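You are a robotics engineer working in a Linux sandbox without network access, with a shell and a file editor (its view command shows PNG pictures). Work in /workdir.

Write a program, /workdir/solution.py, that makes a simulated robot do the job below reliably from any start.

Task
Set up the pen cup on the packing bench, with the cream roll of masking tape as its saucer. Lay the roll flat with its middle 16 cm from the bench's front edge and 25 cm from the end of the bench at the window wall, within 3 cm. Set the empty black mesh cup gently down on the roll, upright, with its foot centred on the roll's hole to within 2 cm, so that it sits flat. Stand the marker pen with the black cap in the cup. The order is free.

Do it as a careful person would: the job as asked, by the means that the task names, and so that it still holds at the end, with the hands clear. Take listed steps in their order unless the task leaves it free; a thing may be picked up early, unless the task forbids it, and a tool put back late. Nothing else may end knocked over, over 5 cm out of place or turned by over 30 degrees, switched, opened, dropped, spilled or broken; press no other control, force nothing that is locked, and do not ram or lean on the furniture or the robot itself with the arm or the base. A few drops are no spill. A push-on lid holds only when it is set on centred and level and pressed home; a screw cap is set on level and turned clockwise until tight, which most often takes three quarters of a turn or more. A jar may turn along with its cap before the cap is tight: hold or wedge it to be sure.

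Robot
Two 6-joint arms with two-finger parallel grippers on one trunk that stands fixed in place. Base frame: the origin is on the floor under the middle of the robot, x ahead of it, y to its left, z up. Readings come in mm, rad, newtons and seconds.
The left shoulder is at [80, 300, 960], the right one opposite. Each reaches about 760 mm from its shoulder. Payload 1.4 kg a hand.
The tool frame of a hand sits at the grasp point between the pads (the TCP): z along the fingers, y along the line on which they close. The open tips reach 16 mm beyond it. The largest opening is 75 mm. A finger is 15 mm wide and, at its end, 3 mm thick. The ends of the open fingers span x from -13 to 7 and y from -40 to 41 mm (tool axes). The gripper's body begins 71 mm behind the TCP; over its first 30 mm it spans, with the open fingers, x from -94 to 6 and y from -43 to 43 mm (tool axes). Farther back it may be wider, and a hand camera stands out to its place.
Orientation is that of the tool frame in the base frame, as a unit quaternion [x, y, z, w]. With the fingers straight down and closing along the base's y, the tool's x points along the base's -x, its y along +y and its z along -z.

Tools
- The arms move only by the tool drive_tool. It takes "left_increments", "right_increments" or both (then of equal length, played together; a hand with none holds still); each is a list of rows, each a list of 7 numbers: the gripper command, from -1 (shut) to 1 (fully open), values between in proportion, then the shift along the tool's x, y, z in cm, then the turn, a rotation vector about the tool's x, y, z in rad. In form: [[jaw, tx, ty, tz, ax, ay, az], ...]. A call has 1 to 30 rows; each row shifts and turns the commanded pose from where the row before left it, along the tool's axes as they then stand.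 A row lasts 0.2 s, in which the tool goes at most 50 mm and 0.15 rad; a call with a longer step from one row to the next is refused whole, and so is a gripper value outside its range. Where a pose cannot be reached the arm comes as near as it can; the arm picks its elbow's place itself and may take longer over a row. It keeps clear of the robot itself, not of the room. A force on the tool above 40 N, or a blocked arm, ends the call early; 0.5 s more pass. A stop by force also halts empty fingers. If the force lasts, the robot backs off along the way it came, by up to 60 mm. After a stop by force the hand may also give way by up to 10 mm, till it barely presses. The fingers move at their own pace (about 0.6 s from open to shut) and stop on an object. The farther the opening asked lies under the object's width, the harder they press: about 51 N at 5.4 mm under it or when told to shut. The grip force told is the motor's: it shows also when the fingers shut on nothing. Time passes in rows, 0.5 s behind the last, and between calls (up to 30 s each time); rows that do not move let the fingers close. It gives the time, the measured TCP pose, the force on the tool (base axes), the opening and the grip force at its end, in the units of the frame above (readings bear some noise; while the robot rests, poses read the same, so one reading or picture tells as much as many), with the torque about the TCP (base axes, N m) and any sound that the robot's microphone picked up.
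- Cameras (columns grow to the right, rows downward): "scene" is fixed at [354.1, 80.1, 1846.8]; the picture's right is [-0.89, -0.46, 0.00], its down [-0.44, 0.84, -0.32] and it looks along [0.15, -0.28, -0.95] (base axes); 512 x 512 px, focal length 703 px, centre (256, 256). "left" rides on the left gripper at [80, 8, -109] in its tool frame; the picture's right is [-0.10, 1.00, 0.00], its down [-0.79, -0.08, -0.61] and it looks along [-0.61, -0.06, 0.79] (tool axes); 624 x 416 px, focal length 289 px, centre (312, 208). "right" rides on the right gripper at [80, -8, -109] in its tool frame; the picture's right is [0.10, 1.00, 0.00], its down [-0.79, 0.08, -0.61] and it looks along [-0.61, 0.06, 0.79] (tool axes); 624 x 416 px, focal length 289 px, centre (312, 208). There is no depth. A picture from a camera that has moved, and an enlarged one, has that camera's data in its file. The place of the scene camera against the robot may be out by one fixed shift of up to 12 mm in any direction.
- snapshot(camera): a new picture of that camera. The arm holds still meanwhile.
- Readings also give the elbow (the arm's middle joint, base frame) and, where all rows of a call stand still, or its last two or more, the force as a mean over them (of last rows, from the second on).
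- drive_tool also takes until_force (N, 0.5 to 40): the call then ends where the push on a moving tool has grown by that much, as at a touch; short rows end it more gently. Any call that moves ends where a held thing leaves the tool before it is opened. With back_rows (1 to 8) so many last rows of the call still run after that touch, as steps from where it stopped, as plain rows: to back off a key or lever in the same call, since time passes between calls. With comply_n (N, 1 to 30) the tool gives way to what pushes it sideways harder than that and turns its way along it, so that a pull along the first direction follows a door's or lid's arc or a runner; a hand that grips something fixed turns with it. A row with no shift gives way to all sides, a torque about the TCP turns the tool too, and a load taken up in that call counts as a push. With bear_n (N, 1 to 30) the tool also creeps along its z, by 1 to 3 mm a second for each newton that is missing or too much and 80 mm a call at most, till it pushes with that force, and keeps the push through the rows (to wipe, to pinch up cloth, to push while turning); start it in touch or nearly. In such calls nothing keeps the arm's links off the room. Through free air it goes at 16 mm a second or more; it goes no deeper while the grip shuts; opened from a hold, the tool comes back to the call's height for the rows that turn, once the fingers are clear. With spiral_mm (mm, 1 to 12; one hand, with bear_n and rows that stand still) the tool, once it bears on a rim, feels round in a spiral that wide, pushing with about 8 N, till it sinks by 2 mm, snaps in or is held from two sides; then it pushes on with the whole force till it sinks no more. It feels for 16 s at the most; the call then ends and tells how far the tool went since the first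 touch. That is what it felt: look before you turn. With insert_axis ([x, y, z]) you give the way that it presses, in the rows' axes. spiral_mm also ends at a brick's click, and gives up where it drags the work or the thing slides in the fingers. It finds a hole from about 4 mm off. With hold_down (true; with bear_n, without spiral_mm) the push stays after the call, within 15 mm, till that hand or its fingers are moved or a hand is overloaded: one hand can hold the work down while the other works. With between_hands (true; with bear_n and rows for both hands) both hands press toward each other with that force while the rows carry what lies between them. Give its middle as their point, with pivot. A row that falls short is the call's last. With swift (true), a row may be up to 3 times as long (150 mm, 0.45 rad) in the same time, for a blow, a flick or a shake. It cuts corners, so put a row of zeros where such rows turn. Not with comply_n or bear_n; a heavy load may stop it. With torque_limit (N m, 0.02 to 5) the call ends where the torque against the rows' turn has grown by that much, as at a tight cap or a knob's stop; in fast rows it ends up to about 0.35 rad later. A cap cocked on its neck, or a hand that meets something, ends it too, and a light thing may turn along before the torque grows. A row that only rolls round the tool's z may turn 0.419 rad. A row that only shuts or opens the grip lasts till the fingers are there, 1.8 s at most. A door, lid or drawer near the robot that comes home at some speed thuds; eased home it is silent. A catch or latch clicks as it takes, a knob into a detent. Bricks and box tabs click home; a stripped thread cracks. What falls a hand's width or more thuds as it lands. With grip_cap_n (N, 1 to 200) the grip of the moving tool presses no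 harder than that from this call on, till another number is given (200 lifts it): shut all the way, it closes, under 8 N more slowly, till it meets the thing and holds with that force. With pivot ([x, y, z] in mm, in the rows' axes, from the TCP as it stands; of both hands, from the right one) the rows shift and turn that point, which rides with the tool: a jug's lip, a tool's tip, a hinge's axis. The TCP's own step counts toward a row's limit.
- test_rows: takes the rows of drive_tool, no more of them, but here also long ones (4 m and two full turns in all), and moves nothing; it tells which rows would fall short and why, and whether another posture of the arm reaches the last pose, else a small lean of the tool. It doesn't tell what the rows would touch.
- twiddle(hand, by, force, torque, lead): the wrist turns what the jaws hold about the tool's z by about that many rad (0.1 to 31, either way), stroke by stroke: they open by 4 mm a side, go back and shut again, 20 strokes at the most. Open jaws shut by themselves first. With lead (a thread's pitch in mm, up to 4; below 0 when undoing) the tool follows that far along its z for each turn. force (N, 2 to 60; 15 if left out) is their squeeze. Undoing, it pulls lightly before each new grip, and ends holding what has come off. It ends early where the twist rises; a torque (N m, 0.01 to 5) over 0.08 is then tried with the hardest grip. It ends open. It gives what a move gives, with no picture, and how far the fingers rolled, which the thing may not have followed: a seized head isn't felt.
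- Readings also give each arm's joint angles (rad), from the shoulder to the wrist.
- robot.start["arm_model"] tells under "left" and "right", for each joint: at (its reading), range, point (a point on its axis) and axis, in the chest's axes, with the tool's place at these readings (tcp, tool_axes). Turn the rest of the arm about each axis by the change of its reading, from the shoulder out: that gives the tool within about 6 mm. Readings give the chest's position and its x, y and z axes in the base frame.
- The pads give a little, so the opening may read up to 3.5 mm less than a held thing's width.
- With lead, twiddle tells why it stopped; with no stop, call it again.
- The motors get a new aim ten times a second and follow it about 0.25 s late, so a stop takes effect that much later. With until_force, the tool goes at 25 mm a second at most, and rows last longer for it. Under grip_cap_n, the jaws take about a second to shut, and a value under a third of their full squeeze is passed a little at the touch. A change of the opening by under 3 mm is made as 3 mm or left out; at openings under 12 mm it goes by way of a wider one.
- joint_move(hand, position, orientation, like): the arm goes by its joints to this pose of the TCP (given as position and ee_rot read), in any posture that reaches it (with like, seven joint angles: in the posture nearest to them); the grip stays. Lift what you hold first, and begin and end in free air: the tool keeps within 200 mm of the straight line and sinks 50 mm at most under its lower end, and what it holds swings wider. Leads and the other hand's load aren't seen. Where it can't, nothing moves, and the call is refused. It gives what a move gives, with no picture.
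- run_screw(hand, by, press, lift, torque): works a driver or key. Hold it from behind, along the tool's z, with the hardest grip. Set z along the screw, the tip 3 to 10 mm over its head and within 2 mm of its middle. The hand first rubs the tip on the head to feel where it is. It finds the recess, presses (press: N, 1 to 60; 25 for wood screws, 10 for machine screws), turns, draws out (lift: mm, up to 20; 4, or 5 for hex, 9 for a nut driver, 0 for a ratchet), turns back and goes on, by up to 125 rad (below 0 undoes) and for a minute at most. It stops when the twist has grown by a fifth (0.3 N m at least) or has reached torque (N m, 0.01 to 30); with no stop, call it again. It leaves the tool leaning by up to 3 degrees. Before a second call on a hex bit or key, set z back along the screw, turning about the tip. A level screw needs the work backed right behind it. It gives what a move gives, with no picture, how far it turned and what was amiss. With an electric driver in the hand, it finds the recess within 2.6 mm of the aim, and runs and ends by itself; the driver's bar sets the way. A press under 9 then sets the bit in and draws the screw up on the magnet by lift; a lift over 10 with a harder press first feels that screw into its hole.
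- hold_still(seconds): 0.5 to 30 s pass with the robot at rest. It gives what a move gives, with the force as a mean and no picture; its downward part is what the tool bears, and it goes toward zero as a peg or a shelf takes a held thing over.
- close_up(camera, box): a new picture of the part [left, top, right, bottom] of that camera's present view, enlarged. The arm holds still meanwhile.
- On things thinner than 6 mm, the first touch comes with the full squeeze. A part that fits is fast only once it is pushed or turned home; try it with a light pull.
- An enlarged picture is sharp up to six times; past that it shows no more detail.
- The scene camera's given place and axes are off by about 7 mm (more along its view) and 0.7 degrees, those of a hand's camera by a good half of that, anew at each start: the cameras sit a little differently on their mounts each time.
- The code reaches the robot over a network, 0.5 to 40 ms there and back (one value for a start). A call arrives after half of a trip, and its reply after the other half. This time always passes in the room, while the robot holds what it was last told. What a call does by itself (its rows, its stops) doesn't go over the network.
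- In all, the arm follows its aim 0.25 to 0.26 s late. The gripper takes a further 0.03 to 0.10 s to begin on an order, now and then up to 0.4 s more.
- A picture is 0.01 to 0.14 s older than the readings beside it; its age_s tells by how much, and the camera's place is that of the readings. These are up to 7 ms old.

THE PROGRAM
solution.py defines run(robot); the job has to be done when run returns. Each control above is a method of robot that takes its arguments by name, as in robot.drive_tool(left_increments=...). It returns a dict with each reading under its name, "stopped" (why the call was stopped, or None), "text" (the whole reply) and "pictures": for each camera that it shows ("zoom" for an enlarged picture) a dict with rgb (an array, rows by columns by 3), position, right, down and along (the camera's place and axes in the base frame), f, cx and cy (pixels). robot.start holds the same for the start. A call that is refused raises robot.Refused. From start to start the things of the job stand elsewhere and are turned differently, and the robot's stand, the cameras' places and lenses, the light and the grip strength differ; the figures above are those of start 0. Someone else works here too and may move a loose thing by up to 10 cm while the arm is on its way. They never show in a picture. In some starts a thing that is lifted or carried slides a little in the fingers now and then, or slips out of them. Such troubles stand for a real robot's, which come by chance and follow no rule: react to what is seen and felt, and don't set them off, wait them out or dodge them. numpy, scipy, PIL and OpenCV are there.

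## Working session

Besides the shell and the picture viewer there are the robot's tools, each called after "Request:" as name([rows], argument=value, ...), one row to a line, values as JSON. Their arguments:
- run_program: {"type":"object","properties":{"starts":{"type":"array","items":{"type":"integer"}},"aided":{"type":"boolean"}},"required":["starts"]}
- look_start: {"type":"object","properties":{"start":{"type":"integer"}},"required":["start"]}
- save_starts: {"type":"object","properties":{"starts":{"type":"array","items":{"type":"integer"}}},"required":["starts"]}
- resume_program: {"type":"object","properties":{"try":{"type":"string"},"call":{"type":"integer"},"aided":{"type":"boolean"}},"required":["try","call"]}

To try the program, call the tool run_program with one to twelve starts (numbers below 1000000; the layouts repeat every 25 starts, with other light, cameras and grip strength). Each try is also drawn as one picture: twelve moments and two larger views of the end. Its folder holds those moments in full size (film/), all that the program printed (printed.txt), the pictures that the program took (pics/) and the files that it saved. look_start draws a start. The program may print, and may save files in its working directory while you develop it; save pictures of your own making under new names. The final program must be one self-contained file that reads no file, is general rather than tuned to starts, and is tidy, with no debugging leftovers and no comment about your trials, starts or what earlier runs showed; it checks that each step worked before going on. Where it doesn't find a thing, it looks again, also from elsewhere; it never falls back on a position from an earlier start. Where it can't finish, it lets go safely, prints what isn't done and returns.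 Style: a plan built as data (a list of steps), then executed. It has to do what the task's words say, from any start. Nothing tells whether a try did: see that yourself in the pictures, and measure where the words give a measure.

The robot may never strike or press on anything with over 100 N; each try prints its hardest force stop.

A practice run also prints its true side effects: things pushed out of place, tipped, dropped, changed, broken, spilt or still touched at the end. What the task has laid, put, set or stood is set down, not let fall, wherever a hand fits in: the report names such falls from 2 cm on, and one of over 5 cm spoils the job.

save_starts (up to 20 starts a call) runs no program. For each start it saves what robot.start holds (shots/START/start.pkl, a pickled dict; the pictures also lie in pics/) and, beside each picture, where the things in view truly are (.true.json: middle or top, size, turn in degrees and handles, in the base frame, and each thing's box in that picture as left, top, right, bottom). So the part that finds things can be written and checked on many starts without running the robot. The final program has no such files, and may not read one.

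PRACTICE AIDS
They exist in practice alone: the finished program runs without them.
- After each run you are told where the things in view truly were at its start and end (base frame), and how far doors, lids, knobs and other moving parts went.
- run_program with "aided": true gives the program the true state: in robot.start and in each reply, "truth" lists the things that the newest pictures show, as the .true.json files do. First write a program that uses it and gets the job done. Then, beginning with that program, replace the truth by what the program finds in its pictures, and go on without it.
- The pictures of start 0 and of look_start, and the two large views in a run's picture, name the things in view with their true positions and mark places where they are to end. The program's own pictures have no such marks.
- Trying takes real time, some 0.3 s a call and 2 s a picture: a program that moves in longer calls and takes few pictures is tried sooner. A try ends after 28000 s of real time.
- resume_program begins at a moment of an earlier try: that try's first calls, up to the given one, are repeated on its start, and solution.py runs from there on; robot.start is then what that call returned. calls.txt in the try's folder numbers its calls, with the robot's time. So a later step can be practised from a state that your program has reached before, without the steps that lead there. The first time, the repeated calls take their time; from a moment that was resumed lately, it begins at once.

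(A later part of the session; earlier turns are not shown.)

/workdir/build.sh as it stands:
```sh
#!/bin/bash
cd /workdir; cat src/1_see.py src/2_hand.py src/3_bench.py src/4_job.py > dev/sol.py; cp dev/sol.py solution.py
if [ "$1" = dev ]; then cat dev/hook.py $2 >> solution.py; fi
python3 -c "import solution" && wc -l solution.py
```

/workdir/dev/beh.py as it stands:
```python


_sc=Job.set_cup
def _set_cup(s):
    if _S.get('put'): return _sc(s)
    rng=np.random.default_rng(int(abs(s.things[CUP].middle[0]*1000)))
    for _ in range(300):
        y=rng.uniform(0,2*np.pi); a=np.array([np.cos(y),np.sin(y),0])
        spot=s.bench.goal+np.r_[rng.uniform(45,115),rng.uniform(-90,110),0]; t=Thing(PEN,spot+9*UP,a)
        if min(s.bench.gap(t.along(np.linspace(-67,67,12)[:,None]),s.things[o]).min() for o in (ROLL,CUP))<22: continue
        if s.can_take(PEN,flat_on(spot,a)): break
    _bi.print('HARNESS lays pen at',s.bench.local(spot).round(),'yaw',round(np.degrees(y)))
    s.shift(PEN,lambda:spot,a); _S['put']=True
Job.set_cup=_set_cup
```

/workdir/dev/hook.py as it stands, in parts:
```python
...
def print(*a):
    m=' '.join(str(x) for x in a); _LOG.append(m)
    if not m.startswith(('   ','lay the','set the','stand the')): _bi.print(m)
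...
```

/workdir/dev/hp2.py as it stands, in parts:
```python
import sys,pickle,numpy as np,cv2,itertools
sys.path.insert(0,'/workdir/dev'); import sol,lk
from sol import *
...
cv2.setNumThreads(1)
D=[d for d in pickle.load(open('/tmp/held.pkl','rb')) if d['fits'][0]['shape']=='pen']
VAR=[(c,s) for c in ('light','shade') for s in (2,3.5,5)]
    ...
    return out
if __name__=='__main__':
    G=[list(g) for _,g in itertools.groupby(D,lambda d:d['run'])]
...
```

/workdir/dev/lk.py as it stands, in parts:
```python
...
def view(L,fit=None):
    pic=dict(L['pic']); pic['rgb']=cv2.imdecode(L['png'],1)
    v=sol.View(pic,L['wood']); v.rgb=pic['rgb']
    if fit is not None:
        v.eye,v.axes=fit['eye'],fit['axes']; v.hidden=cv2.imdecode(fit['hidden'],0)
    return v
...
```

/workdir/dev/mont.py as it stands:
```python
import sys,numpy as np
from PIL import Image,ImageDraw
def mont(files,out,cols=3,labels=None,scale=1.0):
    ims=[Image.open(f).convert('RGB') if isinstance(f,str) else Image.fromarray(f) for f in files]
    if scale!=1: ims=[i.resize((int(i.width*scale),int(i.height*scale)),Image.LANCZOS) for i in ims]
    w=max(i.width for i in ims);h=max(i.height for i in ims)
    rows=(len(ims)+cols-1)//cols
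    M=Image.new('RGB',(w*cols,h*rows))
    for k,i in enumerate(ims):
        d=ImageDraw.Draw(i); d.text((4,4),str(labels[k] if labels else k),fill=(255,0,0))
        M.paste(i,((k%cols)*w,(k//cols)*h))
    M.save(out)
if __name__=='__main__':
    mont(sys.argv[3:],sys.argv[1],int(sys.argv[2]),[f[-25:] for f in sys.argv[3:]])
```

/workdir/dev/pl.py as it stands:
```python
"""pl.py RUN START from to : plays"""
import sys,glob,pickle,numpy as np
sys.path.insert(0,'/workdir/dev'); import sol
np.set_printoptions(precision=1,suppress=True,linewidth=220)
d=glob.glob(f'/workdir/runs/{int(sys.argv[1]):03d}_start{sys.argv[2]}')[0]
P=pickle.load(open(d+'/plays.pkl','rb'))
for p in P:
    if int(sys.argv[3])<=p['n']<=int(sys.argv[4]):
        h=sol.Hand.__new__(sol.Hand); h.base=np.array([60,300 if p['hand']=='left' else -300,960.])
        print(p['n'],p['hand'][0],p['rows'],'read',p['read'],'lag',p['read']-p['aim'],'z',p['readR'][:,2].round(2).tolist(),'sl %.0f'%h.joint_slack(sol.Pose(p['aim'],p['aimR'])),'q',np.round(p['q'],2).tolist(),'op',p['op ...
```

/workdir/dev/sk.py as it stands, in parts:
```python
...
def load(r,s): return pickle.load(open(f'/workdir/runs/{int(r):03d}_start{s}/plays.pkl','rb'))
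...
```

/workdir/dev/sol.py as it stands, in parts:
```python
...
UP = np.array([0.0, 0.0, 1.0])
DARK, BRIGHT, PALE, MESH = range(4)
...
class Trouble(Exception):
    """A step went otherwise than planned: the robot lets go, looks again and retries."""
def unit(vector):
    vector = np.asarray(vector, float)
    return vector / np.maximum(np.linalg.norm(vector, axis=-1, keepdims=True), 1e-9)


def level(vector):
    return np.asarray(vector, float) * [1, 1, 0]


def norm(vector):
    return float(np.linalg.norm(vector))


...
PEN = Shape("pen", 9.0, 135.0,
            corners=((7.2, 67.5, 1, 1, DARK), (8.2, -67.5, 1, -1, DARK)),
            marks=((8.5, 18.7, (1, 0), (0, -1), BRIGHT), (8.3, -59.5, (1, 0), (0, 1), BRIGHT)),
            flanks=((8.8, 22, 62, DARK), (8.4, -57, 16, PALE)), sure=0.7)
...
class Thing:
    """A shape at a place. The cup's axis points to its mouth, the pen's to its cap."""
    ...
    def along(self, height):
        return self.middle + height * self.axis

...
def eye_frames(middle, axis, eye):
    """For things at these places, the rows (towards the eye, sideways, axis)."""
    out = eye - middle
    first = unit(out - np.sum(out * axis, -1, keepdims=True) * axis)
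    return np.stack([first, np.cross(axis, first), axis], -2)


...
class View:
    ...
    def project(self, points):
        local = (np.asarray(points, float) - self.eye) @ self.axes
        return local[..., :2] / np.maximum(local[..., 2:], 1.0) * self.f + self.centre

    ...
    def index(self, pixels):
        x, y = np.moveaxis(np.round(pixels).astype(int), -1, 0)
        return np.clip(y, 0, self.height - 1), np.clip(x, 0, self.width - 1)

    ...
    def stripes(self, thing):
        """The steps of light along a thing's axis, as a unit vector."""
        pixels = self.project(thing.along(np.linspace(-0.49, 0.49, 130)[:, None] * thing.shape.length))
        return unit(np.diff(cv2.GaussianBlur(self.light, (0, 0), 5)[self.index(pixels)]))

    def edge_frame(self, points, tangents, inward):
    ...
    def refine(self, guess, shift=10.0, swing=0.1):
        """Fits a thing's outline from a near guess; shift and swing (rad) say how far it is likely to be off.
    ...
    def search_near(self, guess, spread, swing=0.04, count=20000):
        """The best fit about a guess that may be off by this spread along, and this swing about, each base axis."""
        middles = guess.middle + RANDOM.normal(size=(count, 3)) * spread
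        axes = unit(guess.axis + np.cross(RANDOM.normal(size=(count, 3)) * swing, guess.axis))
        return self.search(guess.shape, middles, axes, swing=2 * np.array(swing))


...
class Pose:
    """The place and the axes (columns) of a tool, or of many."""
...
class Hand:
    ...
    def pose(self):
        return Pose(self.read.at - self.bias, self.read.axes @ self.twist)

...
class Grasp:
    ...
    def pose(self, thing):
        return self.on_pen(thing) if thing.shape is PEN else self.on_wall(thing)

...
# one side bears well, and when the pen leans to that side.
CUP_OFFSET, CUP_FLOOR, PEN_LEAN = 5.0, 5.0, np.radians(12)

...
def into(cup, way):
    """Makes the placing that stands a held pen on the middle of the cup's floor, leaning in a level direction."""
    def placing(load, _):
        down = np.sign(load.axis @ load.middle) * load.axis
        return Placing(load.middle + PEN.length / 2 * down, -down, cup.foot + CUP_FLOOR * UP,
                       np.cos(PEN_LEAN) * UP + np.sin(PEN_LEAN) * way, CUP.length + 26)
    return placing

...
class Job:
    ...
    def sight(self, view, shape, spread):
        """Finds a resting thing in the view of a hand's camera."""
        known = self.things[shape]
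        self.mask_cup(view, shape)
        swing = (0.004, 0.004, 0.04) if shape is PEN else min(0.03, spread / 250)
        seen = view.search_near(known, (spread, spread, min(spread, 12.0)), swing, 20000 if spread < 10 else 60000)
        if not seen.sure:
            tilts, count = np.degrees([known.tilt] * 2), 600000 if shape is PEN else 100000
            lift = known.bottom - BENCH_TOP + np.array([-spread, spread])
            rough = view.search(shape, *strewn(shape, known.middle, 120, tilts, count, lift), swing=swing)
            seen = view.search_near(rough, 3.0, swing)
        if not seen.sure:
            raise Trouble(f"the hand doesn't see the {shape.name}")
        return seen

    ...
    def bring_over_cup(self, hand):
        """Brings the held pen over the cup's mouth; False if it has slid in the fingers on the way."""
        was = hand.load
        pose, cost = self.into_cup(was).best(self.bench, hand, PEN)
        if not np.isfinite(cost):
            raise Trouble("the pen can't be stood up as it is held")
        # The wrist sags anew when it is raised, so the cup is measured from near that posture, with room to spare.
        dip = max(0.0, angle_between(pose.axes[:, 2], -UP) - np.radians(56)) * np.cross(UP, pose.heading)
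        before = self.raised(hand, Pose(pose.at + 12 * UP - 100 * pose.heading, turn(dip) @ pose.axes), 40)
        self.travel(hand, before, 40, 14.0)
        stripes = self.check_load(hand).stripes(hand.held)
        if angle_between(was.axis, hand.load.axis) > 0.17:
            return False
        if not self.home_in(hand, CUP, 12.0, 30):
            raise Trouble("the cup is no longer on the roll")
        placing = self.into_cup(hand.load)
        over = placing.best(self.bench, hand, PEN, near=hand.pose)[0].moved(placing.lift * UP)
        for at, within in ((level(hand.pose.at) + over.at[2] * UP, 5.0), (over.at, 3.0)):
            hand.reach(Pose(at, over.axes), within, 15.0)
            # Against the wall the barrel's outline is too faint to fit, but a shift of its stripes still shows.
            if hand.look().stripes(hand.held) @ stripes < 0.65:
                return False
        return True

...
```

```bash
cd /workdir && cat > dev/hp3.py <<'E'
import sys,pickle,numpy as np,cv2,itertools
sys.path.insert(0,'/workdir/dev'); import sol,lk
from sol import *
from multiprocessing import Pool
np.set_printoptions(precision=1,suppress=True,linewidth=200)
cv2.setNumThreads(1)
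D=[d for d in pickle.load(open('/tmp/held.pkl','rb')) if d['fits'][0]['shape']=='pen']
def stripes(v,t):
    pts=t.along(np.linspace(-0.49,0.49,130)[:,None]*135)+8.4*eye_frames(t.middle,t.axis,v.eye)[0]
    px=v.project(pts); px=px[px[:,1]>0]
    return unit(np.diff(cv2.GaussianBlur(v.cues[BRIGHT],(0,0),5)[v.index(px)]))
def seq(g):
    out=[]; prev=None
    T=lambda p,l:Thing(PEN,p.at+p.axes@l.middle,p.axes@l.axis)
    for d in g:
        v=lk.view(d,d['fits'][0]); pose=Pose(d['at'],d['axes']); m,a=d['fits'][0]['guess']
        loc=lambda t:Thing(PEN,pose.axes.T@(t.middle-pose.at),pose.axes.T@t.axis)
        if abs(a[2])>=.955: continue
        held=Thing(PEN,m,a); first=abs(a[2])<0.15
        tip=lambda t:loc(t).along(67*np.sign(loc(held).axis@loc(held).middle))
        fits=[v.search_near(held,2.5,0.03,6000),v.refine(held,2.0,0.02),v.refine(held,3.0,0.04)]
        c=None
        if not first and prev:
            a1,a2=stripes(prev[0],T(prev[1],loc(held))),stripes(v,held); n=min(len(a1),len(a2)); c=a1[:n]@a2[:n]
        out.append((d['run'],d['i'],first,c,[(f.quality,*(tip(f)-tip(held))) for f in fits]))
        prev=v,pose
    return out
if __name__=='__main__':
    G=[list(g) for _,g in itertools.groupby(D,lambda d:d['run'])]
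    with Pool(2) as p: R=sum(p.map(seq,G,1),[])
    for first in (True,False):
        S=[r for r in R if r[2]==first]; A=np.array([r[4] for r in S]); print('first' if first else 'second',len(S))
        for k in range(3): print('  q',np.percentile(A[:,k,0],[0,5,50]).round(2).tolist(),'tip dz',np.percentile(A[:,k,3],[0,5,25,50,75,95,100]),'dx',np.percentile(A[:,k,1],[0,5,50,95,100]))
        if not first: print('  stripes',np.sort([r[3] for r in S if r[3] is not None])[:14].round(2).tolist())
        for r in S:
            if max(abs(x[3]) for x in r[4])>7 or (r[3] is not None and r[3]<0.75): print('   ',r[0],r[1],r[3] and round(r[3],2),[(round(x[0],2),round(x[1]),round(x[3])) for x in r[4]])
E
python3 dev/hp3.py
```

```text
first 88
  q [0.87, 0.95, 1.0] tip dz [-9.7 -5.7 -1.4  0.   1.6  4.8  8. ] dx [-1.9 -0.8  0.4  1.8  2.4]
  q [0.11, 0.88, 1.0] tip dz [-1.4 -1.2 -0.4 -0.2  0.1  0.5  1.4] dx [-1.1 -0.5  0.3  1.6  2.5]
  q [0.16, 0.92, 1.0] tip dz [-2.9 -2.3 -1.  -0.4 -0.   1.4  1.6] dx [-0.9 -0.4  0.4  1.6  2.6]
    013_start41 39 None [(1.0, 0, -9), (1.0, -1, -1), (1.0, -1, -3)]
    013_start46 40 None [(1.0, 1, 7), (1.0, 1, 1), (1.0, 1, 1)]
    013_start47 50 None [(1.0, 2, -10), (0.92, 1, -1), (0.92, 1, -3)]
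    032_start71 71 None [(1.0, 0, 8), (1.0, 1, 1), (1.0, 1, 1)]
    038_start55 50 None [(1.0, -1, 8), (0.83, 0, 1), (0.83, 0, 2)]
second 71
  q [0.59, 0.81, 0.94] tip dz [-18.   -6.2  -2.9  -0.6   2.1   5.5  24.4] dx [-6.5 -1.7  0.5  2.7  3.2]
  q [0.34, 0.66, 0.92] tip dz [-1.1 -0.8 -0.4 -0.2  0.   0.4  1.1] dx [-2.8 -1.1  0.4  2.1  2.5]
  q [0.31, 0.65, 0.92] tip dz [-1.9 -1.4 -0.8 -0.3 -0.   0.6  1.2] dx [-2.8 -1.3  0.4  2.1  2.7]
  stripes [-0.16, 0.12, 0.3, 0.47, 0.55, 0.59, 0.6, 0.61, 0.64, 0.64, 0.69, 0.69, 0.7, 0.72]
    012_start0 40 0.59 [(0.94, 2, 1), (0.94, 2, 0), (0.94, 2, 0)]
    012_start1 46 0.73 [(0.94, 3, -6), (0.92, 2, 0), (0.92, 2, -1)]
    012_start16 43 0.69 [(1.0, 2, -1), (1.0, 2, 0), (1.0, 2, -1)]
    012_start3 51 0.7 [(0.97, 2, -3), (0.95, 2, 0), (0.95, 2, -1)]
    013_start31 71 0.69 [(1.0, 3, -2), (0.96, 2, 1), (0.97, 2, 1)]
    013_start35 52 0.64 [(0.96, 2, -3), (0.95, 2, 0), (0.95, 2, 0)]
    013_start36 57 0.72 [(1.0, 2, 0), (1.0, 1, 0), (1.0, 1, 0)]
    014_start34 43 0.6 [(0.95, 3, 1), (0.82, 1, 1), (0.81, 1, 1)]
    015_start39 73 0.64 [(0.81, 1, 4), (0.81, 2, 0), (0.81, 2, 1)]
    021_start117 17 0.72 [(0.95, 1, 3), (0.95, 2, 0), (0.95, 2, 0)]
    026_start61 65 0.72 [(0.97, 2, 2), (0.94, 2, 0), (0.97, 2, 0)]
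    026_start63 64 0.74 [(0.89, 2, -3), (0.88, 2, -1), (0.89, 2, -1)]
    031_start66 63 0.55 [(0.97, 3, -3), (0.97, 3, 0), (0.97, 3, -1)]
    036_start55 51 -0.16 [(0.59, -1, 19), (0.34, -1, 0), (0.31, -2, 0)]
    036_start61 50 0.73 [(0.96, 3, -5), (0.96, 2, -1), (0.96, 2, -1)]
    036_start63 56 0.61 [(0.89, 3, -3), (0.89, 3, 0), (0.89, 3, 0)]
    037_start55 52 0.12 [(1.0, -7, 24), (0.64, -2, 0), (0.64, -2, 0)]
    038_start54 40 0.47 [(0.96, -2, -17), (0.67, -1, 0), (0.66, -1, -1)]
    038_start57 56 0.3 [(0.88, -2, -18), (0.62, -3, 1), (0.61, -3, -1)]
```

```bash
cd /workdir && cat > dev/hp4.py <<'E'
import sys,pickle,numpy as np,itertools
sys.path.insert(0,'/workdir/dev'); import sol
from sol import *
np.set_printoptions(precision=1,suppress=True,linewidth=200)
D=[d for d in pickle.load(open('/tmp/held.pkl','rb')) if d['fits'][0]['shape']=='pen']
rows=[]
for run,g in itertools.groupby(D,lambda d:d['run']):
    g=list(g); P=pickle.load(open(f'/workdir/runs/{run}/plays.pkl','rb'))
    firsts=[k for k,d in enumerate(g) if abs(d['fits'][0]['guess'][1][2])<0.15]
    if not firsts or not g[-1]['truth']: continue
    g=g[firsts[-1]:]
    if len(g)<2: continue
    loc=lambda d,m:d['axes'].T@(m-d['at'])
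    est=[loc(g[0],g[0]['fits'][0]['guess'][0]),loc(g[0],g[0]['fits'][0]['middle'])]
    used=est[1]
    for d in g[1:]:
        f=max(d['fits'],key=lambda f:f['q'])
        if f['q']>=0.7: used=loc(d,f['middle'])
    rel=[k for k,p in enumerate(P) if p['n']>g[-1]['call'] and p['open']>40]
    if not rel: continue
    p=P[rel[0]-1]
    if not rows: print(p.keys())
    tr=p.get('truth') or p.get('true') or p.get('tr')
    rows.append((run,est,used,p,g[-1]['truth']))
r=rows[0]; print({k:v for k,v in r[3].items() if k not in('readR',)})
pickle.dump(rows,open('/tmp/r4.pkl','wb')); print(len(rows))
E
python3 dev/hp4.py | cut -c1-600
```

```text
dict_keys(['n', 't', 'hand', 'aim', 'aimR', 'read', 'readR', 'pose', 'force', 'q', 'open', 'rows', 'sink', 'load', 'truth'])
{'n': 119, 't': 132.7, 'hand': 'right', 'aim': array([583.7, -57.9, 993.8]), 'aimR': array([[-0.2, -0.3,  0.9],
       [ 0.1,  0.9,  0.4],
       [-1. ,  0.1, -0.1]]), 'read': array([ 584.7,  -56.8, 1005.3]), 'pose': array([579.6, -69.8, 999.4]), 'force': [-1.2, 0.2, 3.2], 'q': [0.436, 0.408, 0.0, 1.908, -0.613, 1.62, 0.154], 'open': 15.8, 'rows': 1, 'sink': (106, array([578.8, -70.3, 995.8])), 'load': 'pen', 'truth': {'roll': ([555.0, -48.0, 862.0], 0), 'cup': ([570.0, -51.0, 924.0], 0), 'pen': ([585.0, -54.0, 947.0], 79)}}
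62
```

```bash
cd /workdir && python3 - <<'E'
import pickle,sys,numpy as np
sys.path.insert(0,'/workdir/dev'); from sol import *
np.set_printoptions(precision=1,suppress=True,linewidth=200)
E=[]
for run,est,used,p,tr in pickle.load(open('/tmp/r4.pkl','rb')):
    t=p['truth']
    if 'pen' not in t or t['pen'][0][2]<930 or t['pen'][0][2]>960: continue
    h=unit(level(p['readR'][:,2])); cup=np.array(tr['cup']['centre']); way=unit(level(cup-t['roll'][0]))
    e=(np.array(t['pen'][0])-cup-14*way)
    ez=e@h
    E.append((ez,ez+used[2]-est[0][2],ez+used[2]-est[1][2],ez+used[2]-(est[0][2]+est[1][2]+used[2])/3,e@np.cross(UP,h),e@way,t['pen'][1],norm(level(np.array(t['cup'][0])-cup))))
    if abs(ez)>7 or E[-1][-1]>1.5: print(run,np.array(E[-1]))
E=np.array(E); print(len(E)); print('used taken first mean | side way tilt push'); print(np.percentile(E,[0,5,25,50,75,95,100],axis=0))
E
```

```text
012_start16 [10.6  5.6  9.3  8.5  1.4  6.3 83.   2.2]
012_start21 [10.  14.5 12.  12.2 -3.2  5.1 82.   0. ]
012_start4 [ 6.7  5.6  6.5  6.3 -0.4  6.  81.   2.2]
013_start31 [ 7.6 10.5 11.2  9.8 -1.   7.5 88.   0. ]
013_start41 [ 9.6  4.3  8.   7.3  0.2  9.2 81.   3.2]
013_start46 [ 8.6 12.4  8.6  9.9 -0.1  8.4 80.   0. ]
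013_start47 [ 7.9 -1.2  6.7  4.5  3.4  3.3 83.   0. ]
014_start32 [ 9.5 10.5  8.5  9.5  4.1  9.9 83.   1. ]
031_start71 [ 8.1 10.9  9.3  9.4 -5.1 -3.2 89.   1. ]
036_start53 [ 7.3 -0.8  0.7  2.4 -5.8  7.9 82.   1. ]
036_start55 [ 25.8  28.3  25.8  26.6  -3.1  20.7 102.   32.1]
036_start61 [ 7.7  4.4  5.   5.7  1.  -1.3 91.   0. ]
037_start55 [ 8.   2.1  3.6  4.5 -2.3  2.1 85.   0. ]
038_start57 [15.9  8.  10.5 11.5  2.5 13.9 83.   5. ]
62
used taken first mean | side way tilt push
[[ -1.7  -6.7  -6.1  -3.9  -5.8  -3.2  76.    0. ]
 [ -0.7  -1.1  -0.8  -0.7  -4.8  -1.3  77.    0. ]
 [  2.2   0.9   1.5   1.7  -1.8   0.9  79.    0. ]
 [  3.9   3.    3.1   3.2   0.2   3.2  81.    0. ]
 [  6.7   5.1   5.2   5.6   1.9   5.7  83.    0. ]
 [ 10.   12.3  10.4   9.9   3.8   9.2  90.9   2.2]
 [ 25.8  28.3  25.8  26.6   5.   20.7 103.   32.1]]
```

```bash
cd /workdir && python3 - <<'E'
import sys; sys.path.insert(0,'dev'); from ed import *
sub(S,'''        """The steps of light along a thing's axis, as a unit vector."""
        pixels = self.project(thing.along(np.linspace(-0.49, 0.49, 130)[:, None] * thing.shape.length))
        return unit(np.diff(cv2.GaussianBlur(self.light, (0, 0), 5)[self.index(pixels)]))
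''','''        """The steps of light along a thing's near side, as far as that is in the picture, as a unit vector."""
        near = thing.shape.radius * eye_frames(thing.middle, thing.axis, self.eye)[0]
        pixels = self.project(thing.along(np.linspace(-0.49, 0.49, 130)[:, None] * thing.shape.length) + near)
        return unit(np.diff(cv2.GaussianBlur(self.cues[BRIGHT], (0, 0), 5)[self.index(pixels)]) * (pixels[1:, 1] > 0))
''')
sub(J,'''@ stripes < 0.65:''','''@ stripes < 0.7:''')
sub(J,'''        if not seen.sure:
            raise Trouble(f"the hand doesn't see how it holds the {shape.name}")
''','''        if not seen.sure:
            raise Trouble(f"the hand doesn't see how it holds the {shape.name}")
        if shape is PEN:
            # Its distance from the camera shows poorly, so it counts as slid only if that fits clearly better.
            kept = view.refine(hand.held, 3.0, 0.04)
            seen = kept if kept.quality > seen.quality - 0.1 else seen
''')
sub(B,'''CUP_OFFSET, CUP_FLOOR, PEN_LEAN = 5.0, 5.0, np.radians(12)''','''CUP_OFFSET, CUP_FLOOR, PEN_OFFSET, PEN_LEAN = 5.0, 5.0, -4.0, np.radians(12)''')
sub(B,'''-down, cup.foot + CUP_FLOOR * UP,''','''-down, cup.foot + CUP_FLOOR * UP + PEN_OFFSET * way,''')
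sub(B,'''stands a held pen on the middle of the cup's floor, leaning''','''stands a held pen near the middle of the cup's floor, leaning''')
E
./build.sh; awk 'length>120' solution.py; python3 - <<'E'
import sys; sys.path.insert(0,'/workdir/dev')
from lk import *
from sol import *
L=load('38/57')
f=L[70]['fits'][0]; v=view(L[70],f); t=Thing(PEN,f['middle'],f['axis']); ref=v.stripes(t)
for i in (72,73,75,76):
    w=view(L[i]); w.eye,w.axes=v.eye,v.axes; print(i,round(w.stripes(t)@ref,2))
f=L[73]['fits'][0]; v=view(L[73],f); g=Thing(PEN,*f['guess']); k=v.refine(g,3.,.04); print(k.quality,k.middle-g.middle,f['q'],f['middle']-g.middle)
E
```

```text
1567 solution.py
72 0.94
73 1.0
75 0.92
76 0.91
0.6944444568620787 [-0.23649511 -0.19172941  0.24323247] 0.7619080133736134 [-6.0446358   3.57239799  0.9554116 ]
```

```bash
cd /workdir; ./build.sh dev dev/beh.py
```

```text
1695 solution.py
```

Request:
run_program(starts=[55,51,73,53,54,57,61,66], aided=true)

```text
start 55: the program ran to its end; ended at 307 s after 277 calls; force stops 0; side effects: none; picture: runs/039_start55/film.png
truly, at the start (base frame, mm): masking tape middle [529.0, -244.0, 862.0], turned -68.0 degrees; pen pot middle [710.0, -66.0, 899.0], turned -152.0 degrees; marker pen middle [420.0, 47.0, 859.0], turned -114.0 degrees; pick-up card middle [530.0, 130.0, 850.0], turned -86.0 degrees; rubber stamp middle [690.0, 150.0, 889.0], turned -82.0 degrees; top drawer middle [611.0, 30.0, 641.0], slid to 0.0 (shut 0.0, open 328.0); parcel scale middle [805.0, 400.0, 1060.0], turned -90.0 degrees
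truly, at the end (base frame, mm): masking tape middle [555.0, -49.0, 862.0], turned -48.0 degrees; pen pot middle [564.0, -44.0, 924.0], turned -172.0 degrees; marker pen middle [581.0, -36.0, 945.0], turned -154.0 degrees; pick-up card middle [530.0, 130.0, 850.0], turned -86.0 degrees
truly, parts that move: top drawer slides from 0 (shut) to 328 (open) mm: 0 at the start, 0 to 0 on the way, 0 at the end; ink pad lid turns from 0 (shut) to 170 (open) degrees: 170 at the start, 170 to 170 on the way, 170 at the end; parcel scale tare button slides from 0 (shut) to 2 (open) mm: -0 at the start, -0 to -0 on the way, -0 at the end; second drawer slides from 0 (shut) to 328 (open) mm: 0 at the start, 0 to 0 on the way, 0 at the end
HARNESS lays pen at [214. 347.] yaw 151
the hand doesn't see how it holds the pen
HARNESS lays pen at [205. 345.] yaw 320
all done
cpu 34.4 calls 277 pics 85

start 51: the program ran to its end; ended at 231 s after 217 calls; force stops 0; side effects: none; picture: runs/039_start51/film.png
truly, at the start (base frame, mm): masking tape middle [393.0, -219.0, 862.0], turned -79.0 degrees; pen pot middle [655.0, -268.0, 899.0], turned -34.0 degrees; marker pen middle [382.0, -38.0, 859.0], turned 95.0 degrees; parcel scale tare button middle [556.0, 290.0, 914.0], slid to -0.0 (shut 0.0, open 2.0); pick-up card middle [480.0, 80.0, 850.0], turned -86.0 degrees; rubber stamp middle [640.0, 100.0, 889.0], turned -82.0 degrees; parcel scale middle [755.0, 350.0, 1060.0], turned -90.0 degrees; top drawer middle [561.0, -20.0, 641.0], slid to 0.0 (shut 0.0, open 328.0)
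truly, at the end (base frame, mm): masking tape middle [504.0, -101.0, 862.0], turned -68.0 degrees; pen pot middle [513.0, -102.0, 924.0], turned -17.0 degrees; marker pen middle [531.0, -108.0, 945.0], turned -8.0 degrees; parcel scale tare button middle [556.0, 290.0, 914.0], slid to -0.0 (shut 0.0, open 2.0); pick-up card middle [480.0, 80.0, 850.0], turned -86.0 degrees
truly, parts that move: parcel scale tare button slides from 0 (shut) to 2 (open) mm: -0 at the start, -0 to -0 on the way, -0 at the end; top drawer slides from 0 (shut) to 328 (open) mm: 0 at the start, 0 to 0 on the way, 0 at the end; ink pad lid turns from 0 (shut) to 170 (open) degrees: 170 at the start, 170 to 170 on the way, 170 at the end; second drawer slides from 0 (shut) to 328 (open) mm: 0 at the start, 0 to 0 on the way, 0 at the end
HARNESS lays pen at [256. 350.] yaw 162
the pen has been moved by 76 mm
the pen has been moved by 7 mm
all done
cpu 26.0 calls 217 pics 68

start 73: the program ran to its end; ended at 217 s after 200 calls; force stops 0; side effects: none; picture: runs/039_start73/film.png
truly, at the start (base frame, mm): masking tape middle [337.0, -169.0, 862.0], turned 180.0 degrees; pen pot middle [620.0, -78.0, 899.0], turned -129.0 degrees; marker pen middle [341.0, 81.0, 859.0], turned -95.0 degrees; parcel scale tare button middle [506.0, 340.0, 914.0], slid to -0.0 (shut 0.0, open 2.0); pick-up card middle [430.0, 130.0, 850.0], turned -86.0 degrees; rubber stamp middle [590.0, 150.0, 889.0], turned -82.0 degrees; parcel scale middle [705.0, 400.0, 1060.0], turned -90.0 degrees; tape dispenser middle [750.0, -180.0, 886.0], turned 0.0 degrees; ink pad middle [754.0, 130.0, 857.0], turned -90.0 degrees
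truly, at the end (base frame, mm): masking tape middle [454.0, -52.0, 862.0], turned -175.0 degrees; pen pot middle [466.0, -54.0, 924.0], turned -119.0 degrees; marker pen middle [481.0, -60.0, 944.0], turned -1.0 degrees; parcel scale tare button middle [506.0, 340.0, 914.0], slid to -0.0 (shut 0.0, open 2.0); pick-up card middle [430.0, 130.0, 850.0], turned -86.0 degrees; rubber stamp middle [590.0, 150.0, 889.0], turned -82.0 degrees
truly, parts that move: parcel scale tare button slides from 0 (shut) to 2 (open) mm: -0 at the start, -0 to -0 on the way, -0 at the end; top drawer slides from 0 (shut) to 328 (open) mm: 0 at the start, 0 to 0 on the way, 0 at the end; ink pad lid turns from 0 (shut) to 170 (open) degrees: 170 at the start, 170 to 170 on the way, 170 at the end
HARNESS lays pen at [250. 162.] yaw 270
all done
cpu 27.7 calls 200 pics 65

start 53: the program ran to its end; ended at 331 s after 294 calls; force stops 0; side effects: none; picture: runs/039_start53/film.png
truly, at the start (base frame, mm): masking tape middle [517.0, -199.0, 862.0], turned -42.0 degrees; pen pot middle [705.0, -50.0, 899.0], turned -156.0 degrees; marker pen middle [434.0, 21.0, 859.0], turned 104.0 degrees; pick-up card middle [530.0, 130.0, 850.0], turned -86.0 degrees; rubber stamp middle [690.0, 150.0, 889.0], turned -82.0 degrees; top drawer middle [611.0, 30.0, 641.0], slid to 0.0 (shut 0.0, open 328.0); parcel scale middle [805.0, 400.0, 1060.0], turned -90.0 degrees
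truly, at the end (base frame, mm): masking tape middle [554.0, -48.0, 862.0], turned -31.0 degrees; pen pot middle [683.0, 2.0, 899.0], turned -149.0 degrees; marker pen middle [619.0, 34.0, 858.0], turned 16.0 degrees; parcel scale tare button middle [606.0, 340.0, 914.0], slid to -0.0 (shut 0.0, open 2.0); pick-up card middle [530.0, 130.0, 850.0], turned -86.0 degrees
truly, parts that move: top drawer slides from 0 (shut) to 328 (open) mm: 0 at the start, 0 to 0 on the way, 0 at the end; parcel scale tare button slides from 0 (shut) to 2 (open) mm: -0 at the start, -0 to -0 on the way, -0 at the end; ink pad lid turns from 0 (shut) to 170 (open) degrees: 170 at the start, 170 to 170 on the way, 170 at the end; second drawer slides from 0 (shut) to 328 (open) mm: 0 at the start, 0 to 0 on the way, 0 at the end
HARNESS lays pen at [247. 196.] yaw 89
there is no clear way for the right hand
HARNESS lays pen at [232. 338.] yaw 359
the right hand was stopped: stopped in row 3 (right hand): the held thing left the tool; the commanded pose is now the measured one
the right hand doesn't get where it is sent
the right hand doesn't get where it is sent
the right hand doesn't get where it is sent
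the right hand doesn't get where it is sent
not done: set the cup on the roll
not done: stand the pen in the cup
cpu 37.0 calls 294 pics 86

start 54: the program ran to its end; ended at 316 s after 288 calls; force stops 0; side effects: none; picture: runs/039_start54/film.png
truly, at the start (base frame, mm): masking tape middle [490.0, -133.0, 862.0], turned 3.0 degrees; pen pot middle [679.0, -91.0, 899.0], turned -10.0 degrees; marker pen middle [360.0, -28.0, 859.0], turned -88.0 degrees; parcel scale tare button middle [506.0, 340.0, 914.0], slid to -0.0 (shut 0.0, open 2.0); pick-up card middle [430.0, 130.0, 850.0], turned -86.0 degrees; rubber stamp middle [590.0, 150.0, 889.0], turned -82.0 degrees; parcel scale middle [705.0, 400.0, 1060.0], turned -90.0 degrees; tape dispenser middle [750.0, -180.0, 886.0], turned 0.0 degrees; ink pad middle [754.0, 130.0, 857.0], turned -90.0 degrees
truly, at the end (base frame, mm): masking tape middle [452.0, -49.0, 862.0], turned 8.0 degrees; pen pot middle [465.0, -46.0, 924.0], turned -4.0 degrees; marker pen middle [489.0, -47.0, 947.0], turned -151.0 degrees; parcel scale tare button middle [506.0, 340.0, 914.0], slid to -0.0 (shut 0.0, open 2.0); pick-up card middle [430.0, 130.0, 850.0], turned -86.0 degrees; rubber stamp middle [590.0, 150.0, 889.0], turned -82.0 degrees; parcel scale middle [705.0, 400.0, 1060.0], turned -90.0 degrees
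truly, parts that move: parcel scale tare button slides from 0 (shut) to 2 (open) mm: -0 at the start, -0 to -0 on the way, -0 at the end; ink pad lid turns from 0 (shut) to 170 (open) degrees: 170 at the start, 170 to 170 on the way, 170 at the end
HARNESS lays pen at [260. 349.] yaw 197
all done
cpu 46.1 calls 288 pics 95

start 57: the program ran to its end; ended at 310 s after 276 calls; force stops 0; side effects: none; picture: runs/039_start57/film.png
truly, at the start (base frame, mm): masking tape middle [527.0, -220.0, 862.0], turned -92.0 degrees; pen pot middle [710.0, -45.0, 899.0], turned -83.0 degrees; marker pen middle [449.0, 10.0, 859.0], turned 71.0 degrees; parcel scale tare button middle [606.0, 340.0, 914.0], slid to -0.0 (shut 0.0, open 2.0); pick-up card middle [530.0, 130.0, 850.0], turned -86.0 degrees; rubber stamp middle [690.0, 150.0, 889.0], turned -82.0 degrees; top drawer middle [611.0, 30.0, 641.0], slid to 0.0 (shut 0.0, open 328.0); parcel scale middle [805.0, 400.0, 1060.0], turned -90.0 degrees
truly, at the end (base frame, mm): masking tape middle [555.0, -49.0, 862.0], turned -75.0 degrees; pen pot middle [560.0, -46.0, 924.0], turned -82.0 degrees; marker pen middle [574.0, -37.0, 945.0], turned -140.0 degrees; parcel scale tare button middle [606.0, 340.0, 914.0], slid to -0.0 (shut 0.0, open 2.0); pick-up card middle [530.0, 130.0, 850.0], turned -86.0 degrees
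truly, parts that move: parcel scale tare button slides from 0 (shut) to 2 (open) mm: -0 at the start, -0 to -0 on the way, -0 at the end; top drawer slides from 0 (shut) to 328 (open) mm: 0 at the start, 0 to 0 on the way, 0 at the end; ink pad lid turns from 0 (shut) to 170 (open) degrees: 170 at the start, 170 to 170 on the way, 170 at the end; second drawer slides from 0 (shut) to 328 (open) mm: 0 at the start, 0 to 0 on the way, 0 at the end
HARNESS lays pen at [215. 179.] yaw 10
the right hand was stopped: stopped in row 9 (right hand): the held thing left the tool; the commanded pose is now the measured one
HARNESS lays pen at [237. 348.] yaw 332
all done
cpu 34.2 calls 276 pics 86

start 61: the program ran to its end; ended at 515 s after 460 calls; force stops 0; side effects: pickup card was pushed out of place; picture: runs/039_start61/film.png
truly, at the start (base frame, mm): masking tape middle [499.0, -211.0, 862.0], turned 12.0 degrees; pen pot middle [684.0, -85.0, 899.0], turned 152.0 degrees; marker pen middle [387.0, -82.0, 859.0], turned 99.0 degrees; pick-up card middle [480.0, 130.0, 850.0], turned -86.0 degrees; rubber stamp middle [640.0, 150.0, 889.0], turned -82.0 degrees; parcel scale middle [755.0, 400.0, 1060.0], turned -90.0 degrees; top drawer middle [561.0, 30.0, 641.0], slid to 0.0 (shut 0.0, open 328.0); tape dispenser middle [800.0, -180.0, 886.0], turned 0.0 degrees
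truly, at the end (base frame, mm): masking tape middle [505.0, -59.0, 862.0], turned 34.0 degrees; pen pot middle [510.0, -60.0, 924.0], turned 163.0 degrees; marker pen middle [390.0, 67.0, 858.0], turned 84.0 degrees; pick-up card middle [482.0, 195.0, 850.0], turned -104.0 degrees
truly, parts that move: top drawer slides from 0 (shut) to 328 (open) mm: 0 at the start, 0 to 0 on the way, 0 at the end; parcel scale tare button slides from 0 (shut) to 2 (open) mm: -0 at the start, -0 to -0 on the way, -0 at the end; ink pad lid turns from 0 (shut) to 170 (open) degrees: 170 at the start, 170 to 170 on the way, 170 at the end; second drawer slides from 0 (shut) to 328 (open) mm: 0 at the start, 0 to 0 on the way, 0 at the end
HARNESS lays pen at [269. 350.] yaw 24
the hand doesn't see how it holds the pen
HARNESS lays pen at [246. 225.] yaw 91
no hand can take the pen where it is
the left hand doesn't get where it is sent
the left hand doesn't get where it is sent
the left hand doesn't get where it is sent
the left hand doesn't get where it is sent
no hand can take the pen where it is
the hand doesn't see how it holds the pen
the left hand was stopped: stopped in row 6 (left hand): the held thing left the tool; the commanded pose is now the measured one
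not done: stand the pen in the cup
cpu 59.9 calls 460 pics 148

start 66: the program ran to its end; ended at 599 s after 536 calls; force stops 0; side effects: none; picture: runs/039_start66/film.png
truly, at the start (base frame, mm): masking tape middle [481.0, -273.0, 862.0], turned 7.0 degrees; pen pot middle [681.0, -138.0, 899.0], turned -11.0 degrees; marker pen middle [380.0, -95.0, 859.0], turned 106.0 degrees; pick-up card middle [480.0, 80.0, 850.0], turned -86.0 degrees; rubber stamp middle [640.0, 100.0, 889.0], turned -82.0 degrees; parcel scale middle [755.0, 350.0, 1060.0], turned -90.0 degrees; top drawer middle [561.0, -20.0, 641.0], slid to 0.0 (shut 0.0, open 328.0); tape dispenser middle [800.0, -230.0, 886.0], turned 0.0 degrees
truly, at the end (base frame, mm): masking tape middle [507.0, -104.0, 862.0], turned 26.0 degrees; pen pot middle [512.0, -109.0, 924.0], turned 20.0 degrees; marker pen middle [587.0, -86.0, 860.0], turned 134.0 degrees; pick-up card middle [480.0, 80.0, 850.0], turned -86.0 degrees
truly, parts that move: top drawer slides from 0 (shut) to 328 (open) mm: 0 at the start, 0 to 0 on the way, 0 at the end; ink pad lid turns from 0 (shut) to 170 (open) degrees: 170 at the start, 170 to 170 on the way, 170 at the end; parcel scale tare button slides from 0 (shut) to 2 (open) mm: -0 at the start, -0 to -0 on the way, -0 at the end; second drawer slides from 0 (shut) to 328 (open) mm: 0 at the start, 0 to 0 on the way, 0 at the end
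HARNESS lays pen at [240. 271.] yaw 110
the fingers met something over the pen
the fingers met something over the pen
the pen has been moved by 17 mm
the pen has been moved by 16 mm
the pen has been moved by 27 mm
the pen has been moved by 14 mm
the pen is not between the fingers
the cup has been moved by 33 mm
the cup has been moved by 33 mm
the hand doesn't see the cup
the hand doesn't see the cup
the hand doesn't see the cup
the hand doesn't see the cup
not done: stand the pen in the cup
cpu 88.6 calls 536 pics 182
```

```bash
cd /workdir; grep -v "      v\|recheck" runs/039_start53/log.txt | awk '/held thing left/{f=1} f' | cut -c1-250 | head -50
```

```text
   !! call 157 stopped in row 3 (right hand): the held thing left the tool; the commanded pose is now the measured one ['stopped in row 3 (right hand): the held thing left the tool; the commanded pose is now the measured one']
the right hand was stopped: stopped in row 3 (right hand): the held thing left the tool; the commanded pose is now the measured one
   [166 t180] survey: corner [ 397.5 -307.6] 0.2 dz -0.4 cup [288.4 282.8] z899 t0 roll [161.8 250.2] z862 t0 pen [227.  338.6] z859 t90 stands False TRUE roll[554, -48, 862]t0 cup[682, -15, 899]t0 pen[620, 40, 859]t0
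set the cup on the roll
   [166 t180] choose: right tilt 62 turn 30 side 1
   [170 t187] match: right cup d[ 0.4  4.3 -4.6] 0.3deg bias [-1.5 16.9  3.6] twist [-1.1  1.6 -3.6] mounts 5
   [170 t187] choose: right tilt 62 turn 30 side 1
   [172 t190] match: right cup d[-2.4 -0.1  4.1] 0.8deg bias [-4.7 16.1  7.8] twist [-1.   2.4 -3.7] mounts 5
   [173 t192] sink: miss [ 1.4  0.2 -9. ] [-1.2  1.4  0.2] lag [  0.3  -1.9 -15.3] F -0.1
   [174 t192] match: right cup d[ 0.3 -0.1  0.4] 0.4deg bias [-4.1 16.1  8.3] twist [-0.9  2.  -3.8] mounts 5
   [174 t192] sink: miss [0.8 0.3 0.5] [-1.1  1.1  0.2] lag [  0.3  -1.9 -15.3] F -0.1
   [175 t193] set_jaw: 0 -> 5.8
the right hand doesn't get where it is sent
   [182 t201] reach: miss [ 1.4 -1.  -3.5] [-0.2  0.  -0.1] lag [ -1.   -1.4 -29.5]
   [192 t210] sink: miss [-0.1  0.1  1.9] [ 0.1 -0.5  0.1] lag [ -3.1  -1.2 -22.9] F -1.2
   release pen pot fell [ 0.  0. -1.]
   [200 t219] survey: corner [ 397.5 -307.6] 0.2 dz -0.4 cup [291.7 290. ] z899 t0 roll [161.8 250.1] z862 t0 pen [227.  330.9] z859 t90 stands False TRUE roll[554, -48, 862]t0 cup[685, -8, 899]t0 pen[620, 32, 858]t54
set the cup on the roll
   [200 t219] choose: right tilt 62 turn 40 side 1
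   [204 t226] match: right cup d[ 1.8 -0.2 -5.4] 0.8deg bias [-2.1 17.2  3.5] twist [-1.3  1.5 -3.4] mounts 5
   [204 t226] choose: right tilt 62 turn 40 side 1
   [206 t229] match: right cup d[-2.1  0.2  3.6] 0.7deg bias [-4.8 16.7  7.2] twist [-1.2  2.1 -3.5] mounts 5
   [208 t232] sink: miss [ 2.6 -0.8 -2.6] [-0.9  0.8 -0.1] lag [ 1.1 -2.1 -6.3] F 2.2
   [209 t232] match: right cup d[ 0.7 -0.6  0.5] 0.5deg bias [-3.6 16.2  7.9] twist [-1.1  1.7 -3.7] mounts 5
   [210 t233] sink: miss [ 1.3 -0.7 -4.3] [-0.6  0.5 -0.2] lag [  1.7  -2.6 -13.3] F 1.7
   [211 t234] set_jaw: 0 -> 8.2
the right hand doesn't get where it is sent
   [228 t251] sink: miss [0.5 0.6 5.1] [ 0.4 -0.9 -0. ] lag [ -3.9  -0.2 -14.6] F -1.5
   release pen pot fell [ 0.  1. -3.]
   [236 t260] survey: corner [ 397.5 -307.6] 0.2 dz -0.4 cup [292.1 295.1] z899 t0 roll [161.8 250.1] z862 t0 pen [226.8 331.7] z859 t90 stands False TRUE roll[554, -48, 862]t0 cup[685, -3, 899]t0 pen[620, 33, 858]t54
set the cup on the roll
   [236 t260] choose: right tilt 62 turn 40 side 1
   [240 t267] match: right cup d[ 1.7  0.2 -4.4] 0.4deg bias [-2.  17.1  3.7] twist [-1.4  1.5 -3.5] mounts 5
   [240 t267] choose: right tilt 62 turn 40 side 1
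   [242 t271] match: right cup d[-1.7  0.3  3.4] 0.8deg bias [-4.3 16.6  7.1] twist [-1.3  2.2 -3.6] mounts 5
   [244 t273] sink: miss [ 1.7 -1.6 -4.5] [-1.1  1.  -0.1] lag [-0.3 -3.3 -9.1] F 0.7
   [245 t273] match: right cup d[-0.   0.1  1.2] 0.4deg bias [-3.9 16.8  8.5] twist [-1.2  1.8 -3.8] mounts 5
   [246 t274] sink: miss [ 1.4 -0.6 -3.7] [-0.4  0.4  0.2] lag [  0.4  -3.  -14. ] F 1.7
   [247 t275] set_jaw: 0 -> 8.3
the right hand doesn't get where it is sent
   [257 t285] sink: miss [ 0.9 -0.3  3. ] [-0.1  0.1 -0.2] lag [ -1.8  -3.3 -26.8] F -1.7
   release pen pot fell [ 0.  1. -1.]
   [265 t295] survey: corner [ 397.5 -307.6] 0.2 dz -0.4 cup [290.  297.4] z899 t0 roll [161.8 250.1] z862 t0 pen [226.6 332.1] z859 t90 stands False TRUE roll[554, -48, 862]t0 cup[683, 0, 899]t0 pen[620, 34, 858]t54
set the cup on the roll
   [265 t295] choose: right tilt 62 turn 40 side 1
   [269 t302] match: right cup d[ 1.5  0.2 -5.1] 0.4deg bias [-2.2 17.7  3.8] twist [-1.4  1.5 -3.6] mounts 5
   [269 t302] choose: right tilt 62 turn 40 side 1
   [271 t305] match: right cup d[-2.  -0.6  3.5] 0.5deg bias [-4.7 16.6  7.3] twist [-1.3  2.  -3.7] mounts 5
   [272 t307] sink: miss [ 2.5 -0.8 -9.6] [-0.9  1.3 -0. ] lag [  1.7  -2.8 -16.3] F 0.8
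   [273 t307] match: right cup d[0.5 0.3 1.5] 0.1deg bias [-4.3 16.9  8.7] twist [-1.3  2.  -3.6] mounts 5
```

```bash
cd /workdir && grep -B3 "doesn't see how" runs/039_start55/log.txt runs/039_start61/log.txt | cut -c1-170
```

```text
runs/039_start55/log.txt-   [71 t70] recheck: saw roll cup
runs/039_start55/log.txt-      v28 search pen [599.2  44.  888.9] [-0.99, 0.15, 0.02] q0.49 s0.56
runs/039_start55/log.txt-      v28 search pen [609.7  42.3 887.3] [-0.99, 0.16, -0.0] q0.47 s0.57
runs/039_start55/log.txt:the hand doesn't see how it holds the pen
--
runs/039_start61/log.txt-   [70 t70] set_jaw: 0 -> 15.2
runs/039_start61/log.txt-      v26 search pen [391.4 -96.9 886.3] [-0.18, 0.98, -0.03] q0.65 s0.36
runs/039_start61/log.txt-      v26 search pen [ 388.  -101.5  909.4] [-0.23, 0.91, 0.34] q0.57 s0.43
runs/039_start61/log.txt:the hand doesn't see how it holds the pen
--
runs/039_start61/log.txt-   [359 t402] set_jaw: 0 -> 15.2
runs/039_start61/log.txt-      v121 search pen [588.2 -64.5 885.1] [0.23, 0.97, 0.01] q0.58 s0.46
runs/039_start61/log.txt-      v121 search pen [581.4 -82.1 880.3] [0.16, 0.97, -0.19] q0.61 s0.46
runs/039_start61/log.txt:the hand doesn't see how it holds the pen
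```

```bash
cd /workdir && python3 dev/lk.py 39/55 26 28.0 39/61:26.0 121.0 39/61:119 39/61:120; python3 dev/pl.py 39 53 205 228 | cut -c1-200
```

```text
205 r 9 read [661.   27.2 981.6] lag [-0.2 -2.1  0.3] z [0.7, 0.55, -0.45] sl 14 q [0.46, 1.0, 0.0, 0.72, 0.34, 1.38, -0.05] op 39.6 Fz -0.1 ([620.0, 32.0, 858.0], 54)
207 r 5 read [661.4  28.6 966.6] lag [ 1.4 -1.6 -4.3] z [0.7, 0.55, -0.45] sl 19 q [0.46, 1.0, 0.0, 0.76, 0.29, 1.38, -0.05] op 39.6 Fz 1.4 ([620.0, 32.0, 858.0], 54)
208 r 1 read [661.1  28.1 961.6] lag [ 1.1 -2.1 -6.3] z [0.7, 0.55, -0.46] sl 20 q [0.46, 1.0, 0.0, 0.78, 0.27, 1.38, -0.05] op 39.6 Fz 2.2 ([620.0, 32.0, 858.0], 54)
210 r 1 read [661.   27.7 950.6] lag [  1.7  -2.6 -13.3] z [0.7, 0.55, -0.46] sl 23 q [0.46, 1.0, 0.0, 0.83, 0.23, 1.38, -0.05] op 39.6 Fz 1.7 ([620.0, 32.0, 858.0], 54)
211 r 2 read [661.1  28.2 950.8] lag [  1.8  -2.1 -13.1] z [0.7, 0.55, -0.45] sl 23 q [0.46, 1.0, 0.0, 0.83, 0.22, 1.38, -0.04] op 8.2 Fz 0.9 ([620.0, 33.0, 858.0], 54)
212 r 7 read [653.8  24.5 954.4] lag [ -1.9  -4.  -33.5] z [0.68, 0.54, -0.49] sl 19 q [0.46, 0.98, 0.0, 0.81, 0.3, 1.38, -0.04] op 8.2 Fz -3.7 ([620.0, 33.0, 858.0], 54)
213 r 4 read [658.1  26.6 986.3] lag [-2.8 -1.5 -4.5] z [0.69, 0.55, -0.47] sl 10 q [0.46, 1.01, 0.0, 0.64, 0.41, 1.38, -0.04] op 8.2 Fz -0.9 ([620.0, 33.0, 858.0], 54)
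214 r 1 read [660.1  28.9 983.9] lag [ -3.7  -0.6 -11.4] z [0.69, 0.56, -0.47] sl 9 q [0.46, 1.03, 0.0, 0.62, 0.42, 1.37, -0.04] op 8.2 Fz 1.5 ([620.0, 33.0, 858.0], 54)
215 r 1 read [660.9  28.7 980.7] lag [ -3.7  -0.  -21.5] z [0.69, 0.55, -0.47] sl 9 q [0.46, 1.03, 0.0, 0.63, 0.4, 1.37, -0.05] op 8.2 Fz -2.1 ([620.0, 33.0, 858.0], 54)
216 r 2 read [662.4  28.7 991.7] lag [ -2.3   0.6 -20.6] z [0.7, 0.56, -0.45] sl 9 q [0.46, 1.03, 0.0, 0.6, 0.41, 1.37, -0.05] op 8.2 Fz 0.6 ([620.0, 33.0, 858.0], 54)
217 r 5 read [660.9  27.7 968.1] lag [ -3.   -0.1 -32.2] z [0.69, 0.55, -0.47] sl 14 q [0.46, 1.02, 0.0, 0.7, 0.35, 1.37, -0.05] op 8.0 Fz 0.8 ([620.0, 33.0, 858.0], 54)
218 r 4 read [660.8  27.5 963.4] lag [ -3.2  -0.4 -28.9] z [0.69, 0.56, -0.46] sl 19 q [0.45, 1.0, 0.0, 0.76, 0.29, 1.37, -0.05] op 8.0 Fz 0.4 ([620.0, 33.0, 858.0], 54)
219 r 2 read [659.9  27.3 957.7] lag [ -4.1  -0.9 -29.5] z [0.69, 0.56, -0.46] sl 21 q [0.46, 0.99, 0.0, 0.8, 0.26, 1.37, -0.05] op 8.0 Fz -0.2 ([620.0, 33.0, 858.0], 54)
220 r 1 read [660.1  27.3 956.9] lag [ -4.4  -1.3 -28.3] z [0.7, 0.56, -0.45] sl 22 q [0.45, 0.98, 0.0, 0.84, 0.22, 1.37, -0.05] op 8.0 Fz -0.9 ([620.0, 33.0, 858.0], 54)
221 r 1 read [659.3  28.3 956. ] lag [ -5.7  -0.7 -27.2] z [0.69, 0.56, -0.45] sl 21 q [0.46, 0.98, 0.0, 0.84, 0.23, 1.38, -0.05] op 8.0 Fz -2.9 ([620.0, 33.0, 858.0], 54)
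222 r 1 read [661.7  27.5 961.9] lag [ -4.1  -1.4 -19.3] z [0.7, 0.56, -0.44] sl 21 q [0.45, 0.98, 0.0, 0.82, 0.23, 1.37, -0.05] op 8.0 Fz -4.2 ([620.0, 33.0, 858.0], 54)
223 r 1 read [662.2  28.1 963.3] lag [ -3.6  -0.8 -13.6] z [0.7, 0.56, -0.44] sl 23 q [0.45, 0.98, 0.0, 0.82, 0.23, 1.37, -0.05] op 8.0 Fz 0.9 ([620.0, 33.0, 858.0], 54)
224 r 2 read [661.8  28.1 955.5] lag [ -4.   -0.8 -16.3] z [0.7, 0.56, -0.44] sl 24 q [0.46, 0.98, 0.0, 0.85, 0.2, 1.37, -0.05] op 8.0 Fz -1.0 ([620.0, 33.0, 858.0], 54)
225 r 1 read [661.3  28.5 955.3] lag [ -4.   -0.4 -14.5] z [0.7, 0.56, -0.44] sl 24 q [0.46, 0.98, 0.0, 0.85, 0.2, 1.38, -0.05] op 8.0 Fz -2.0 ([620.0, 33.0, 858.0], 54)
226 r 1 read [661.4  28.4 955.1] lag [ -3.9  -0.5 -12.7] z [0.7, 0.56, -0.44] sl 24 q [0.46, 0.98, 0.0, 0.85, 0.2, 1.38, -0.05] op 8.0 Fz -2.0 ([620.0, 33.0, 858.0], 54)
227 r 1 read [661.8  28.7 954.7] lag [ -3.5  -0.2 -11.1] z [0.7, 0.56, -0.44] sl 25 q [0.46, 0.98, 0.0, 0.85, 0.2, 1.38, -0.05] op 8.0 Fz 0.6 ([620.0, 33.0, 858.0], 54)
228 r 1 read [661.4  28.7 954.4] lag [ -3.9  -0.2 -14.6] z [0.7, 0.56, -0.44] sl 24 q [0.46, 0.98, 0.0, 0.85, 0.2, 1.38, -0.05] op 8.0 Fz -1.5 ([620.0, 33.0, 858.0], 54)
```

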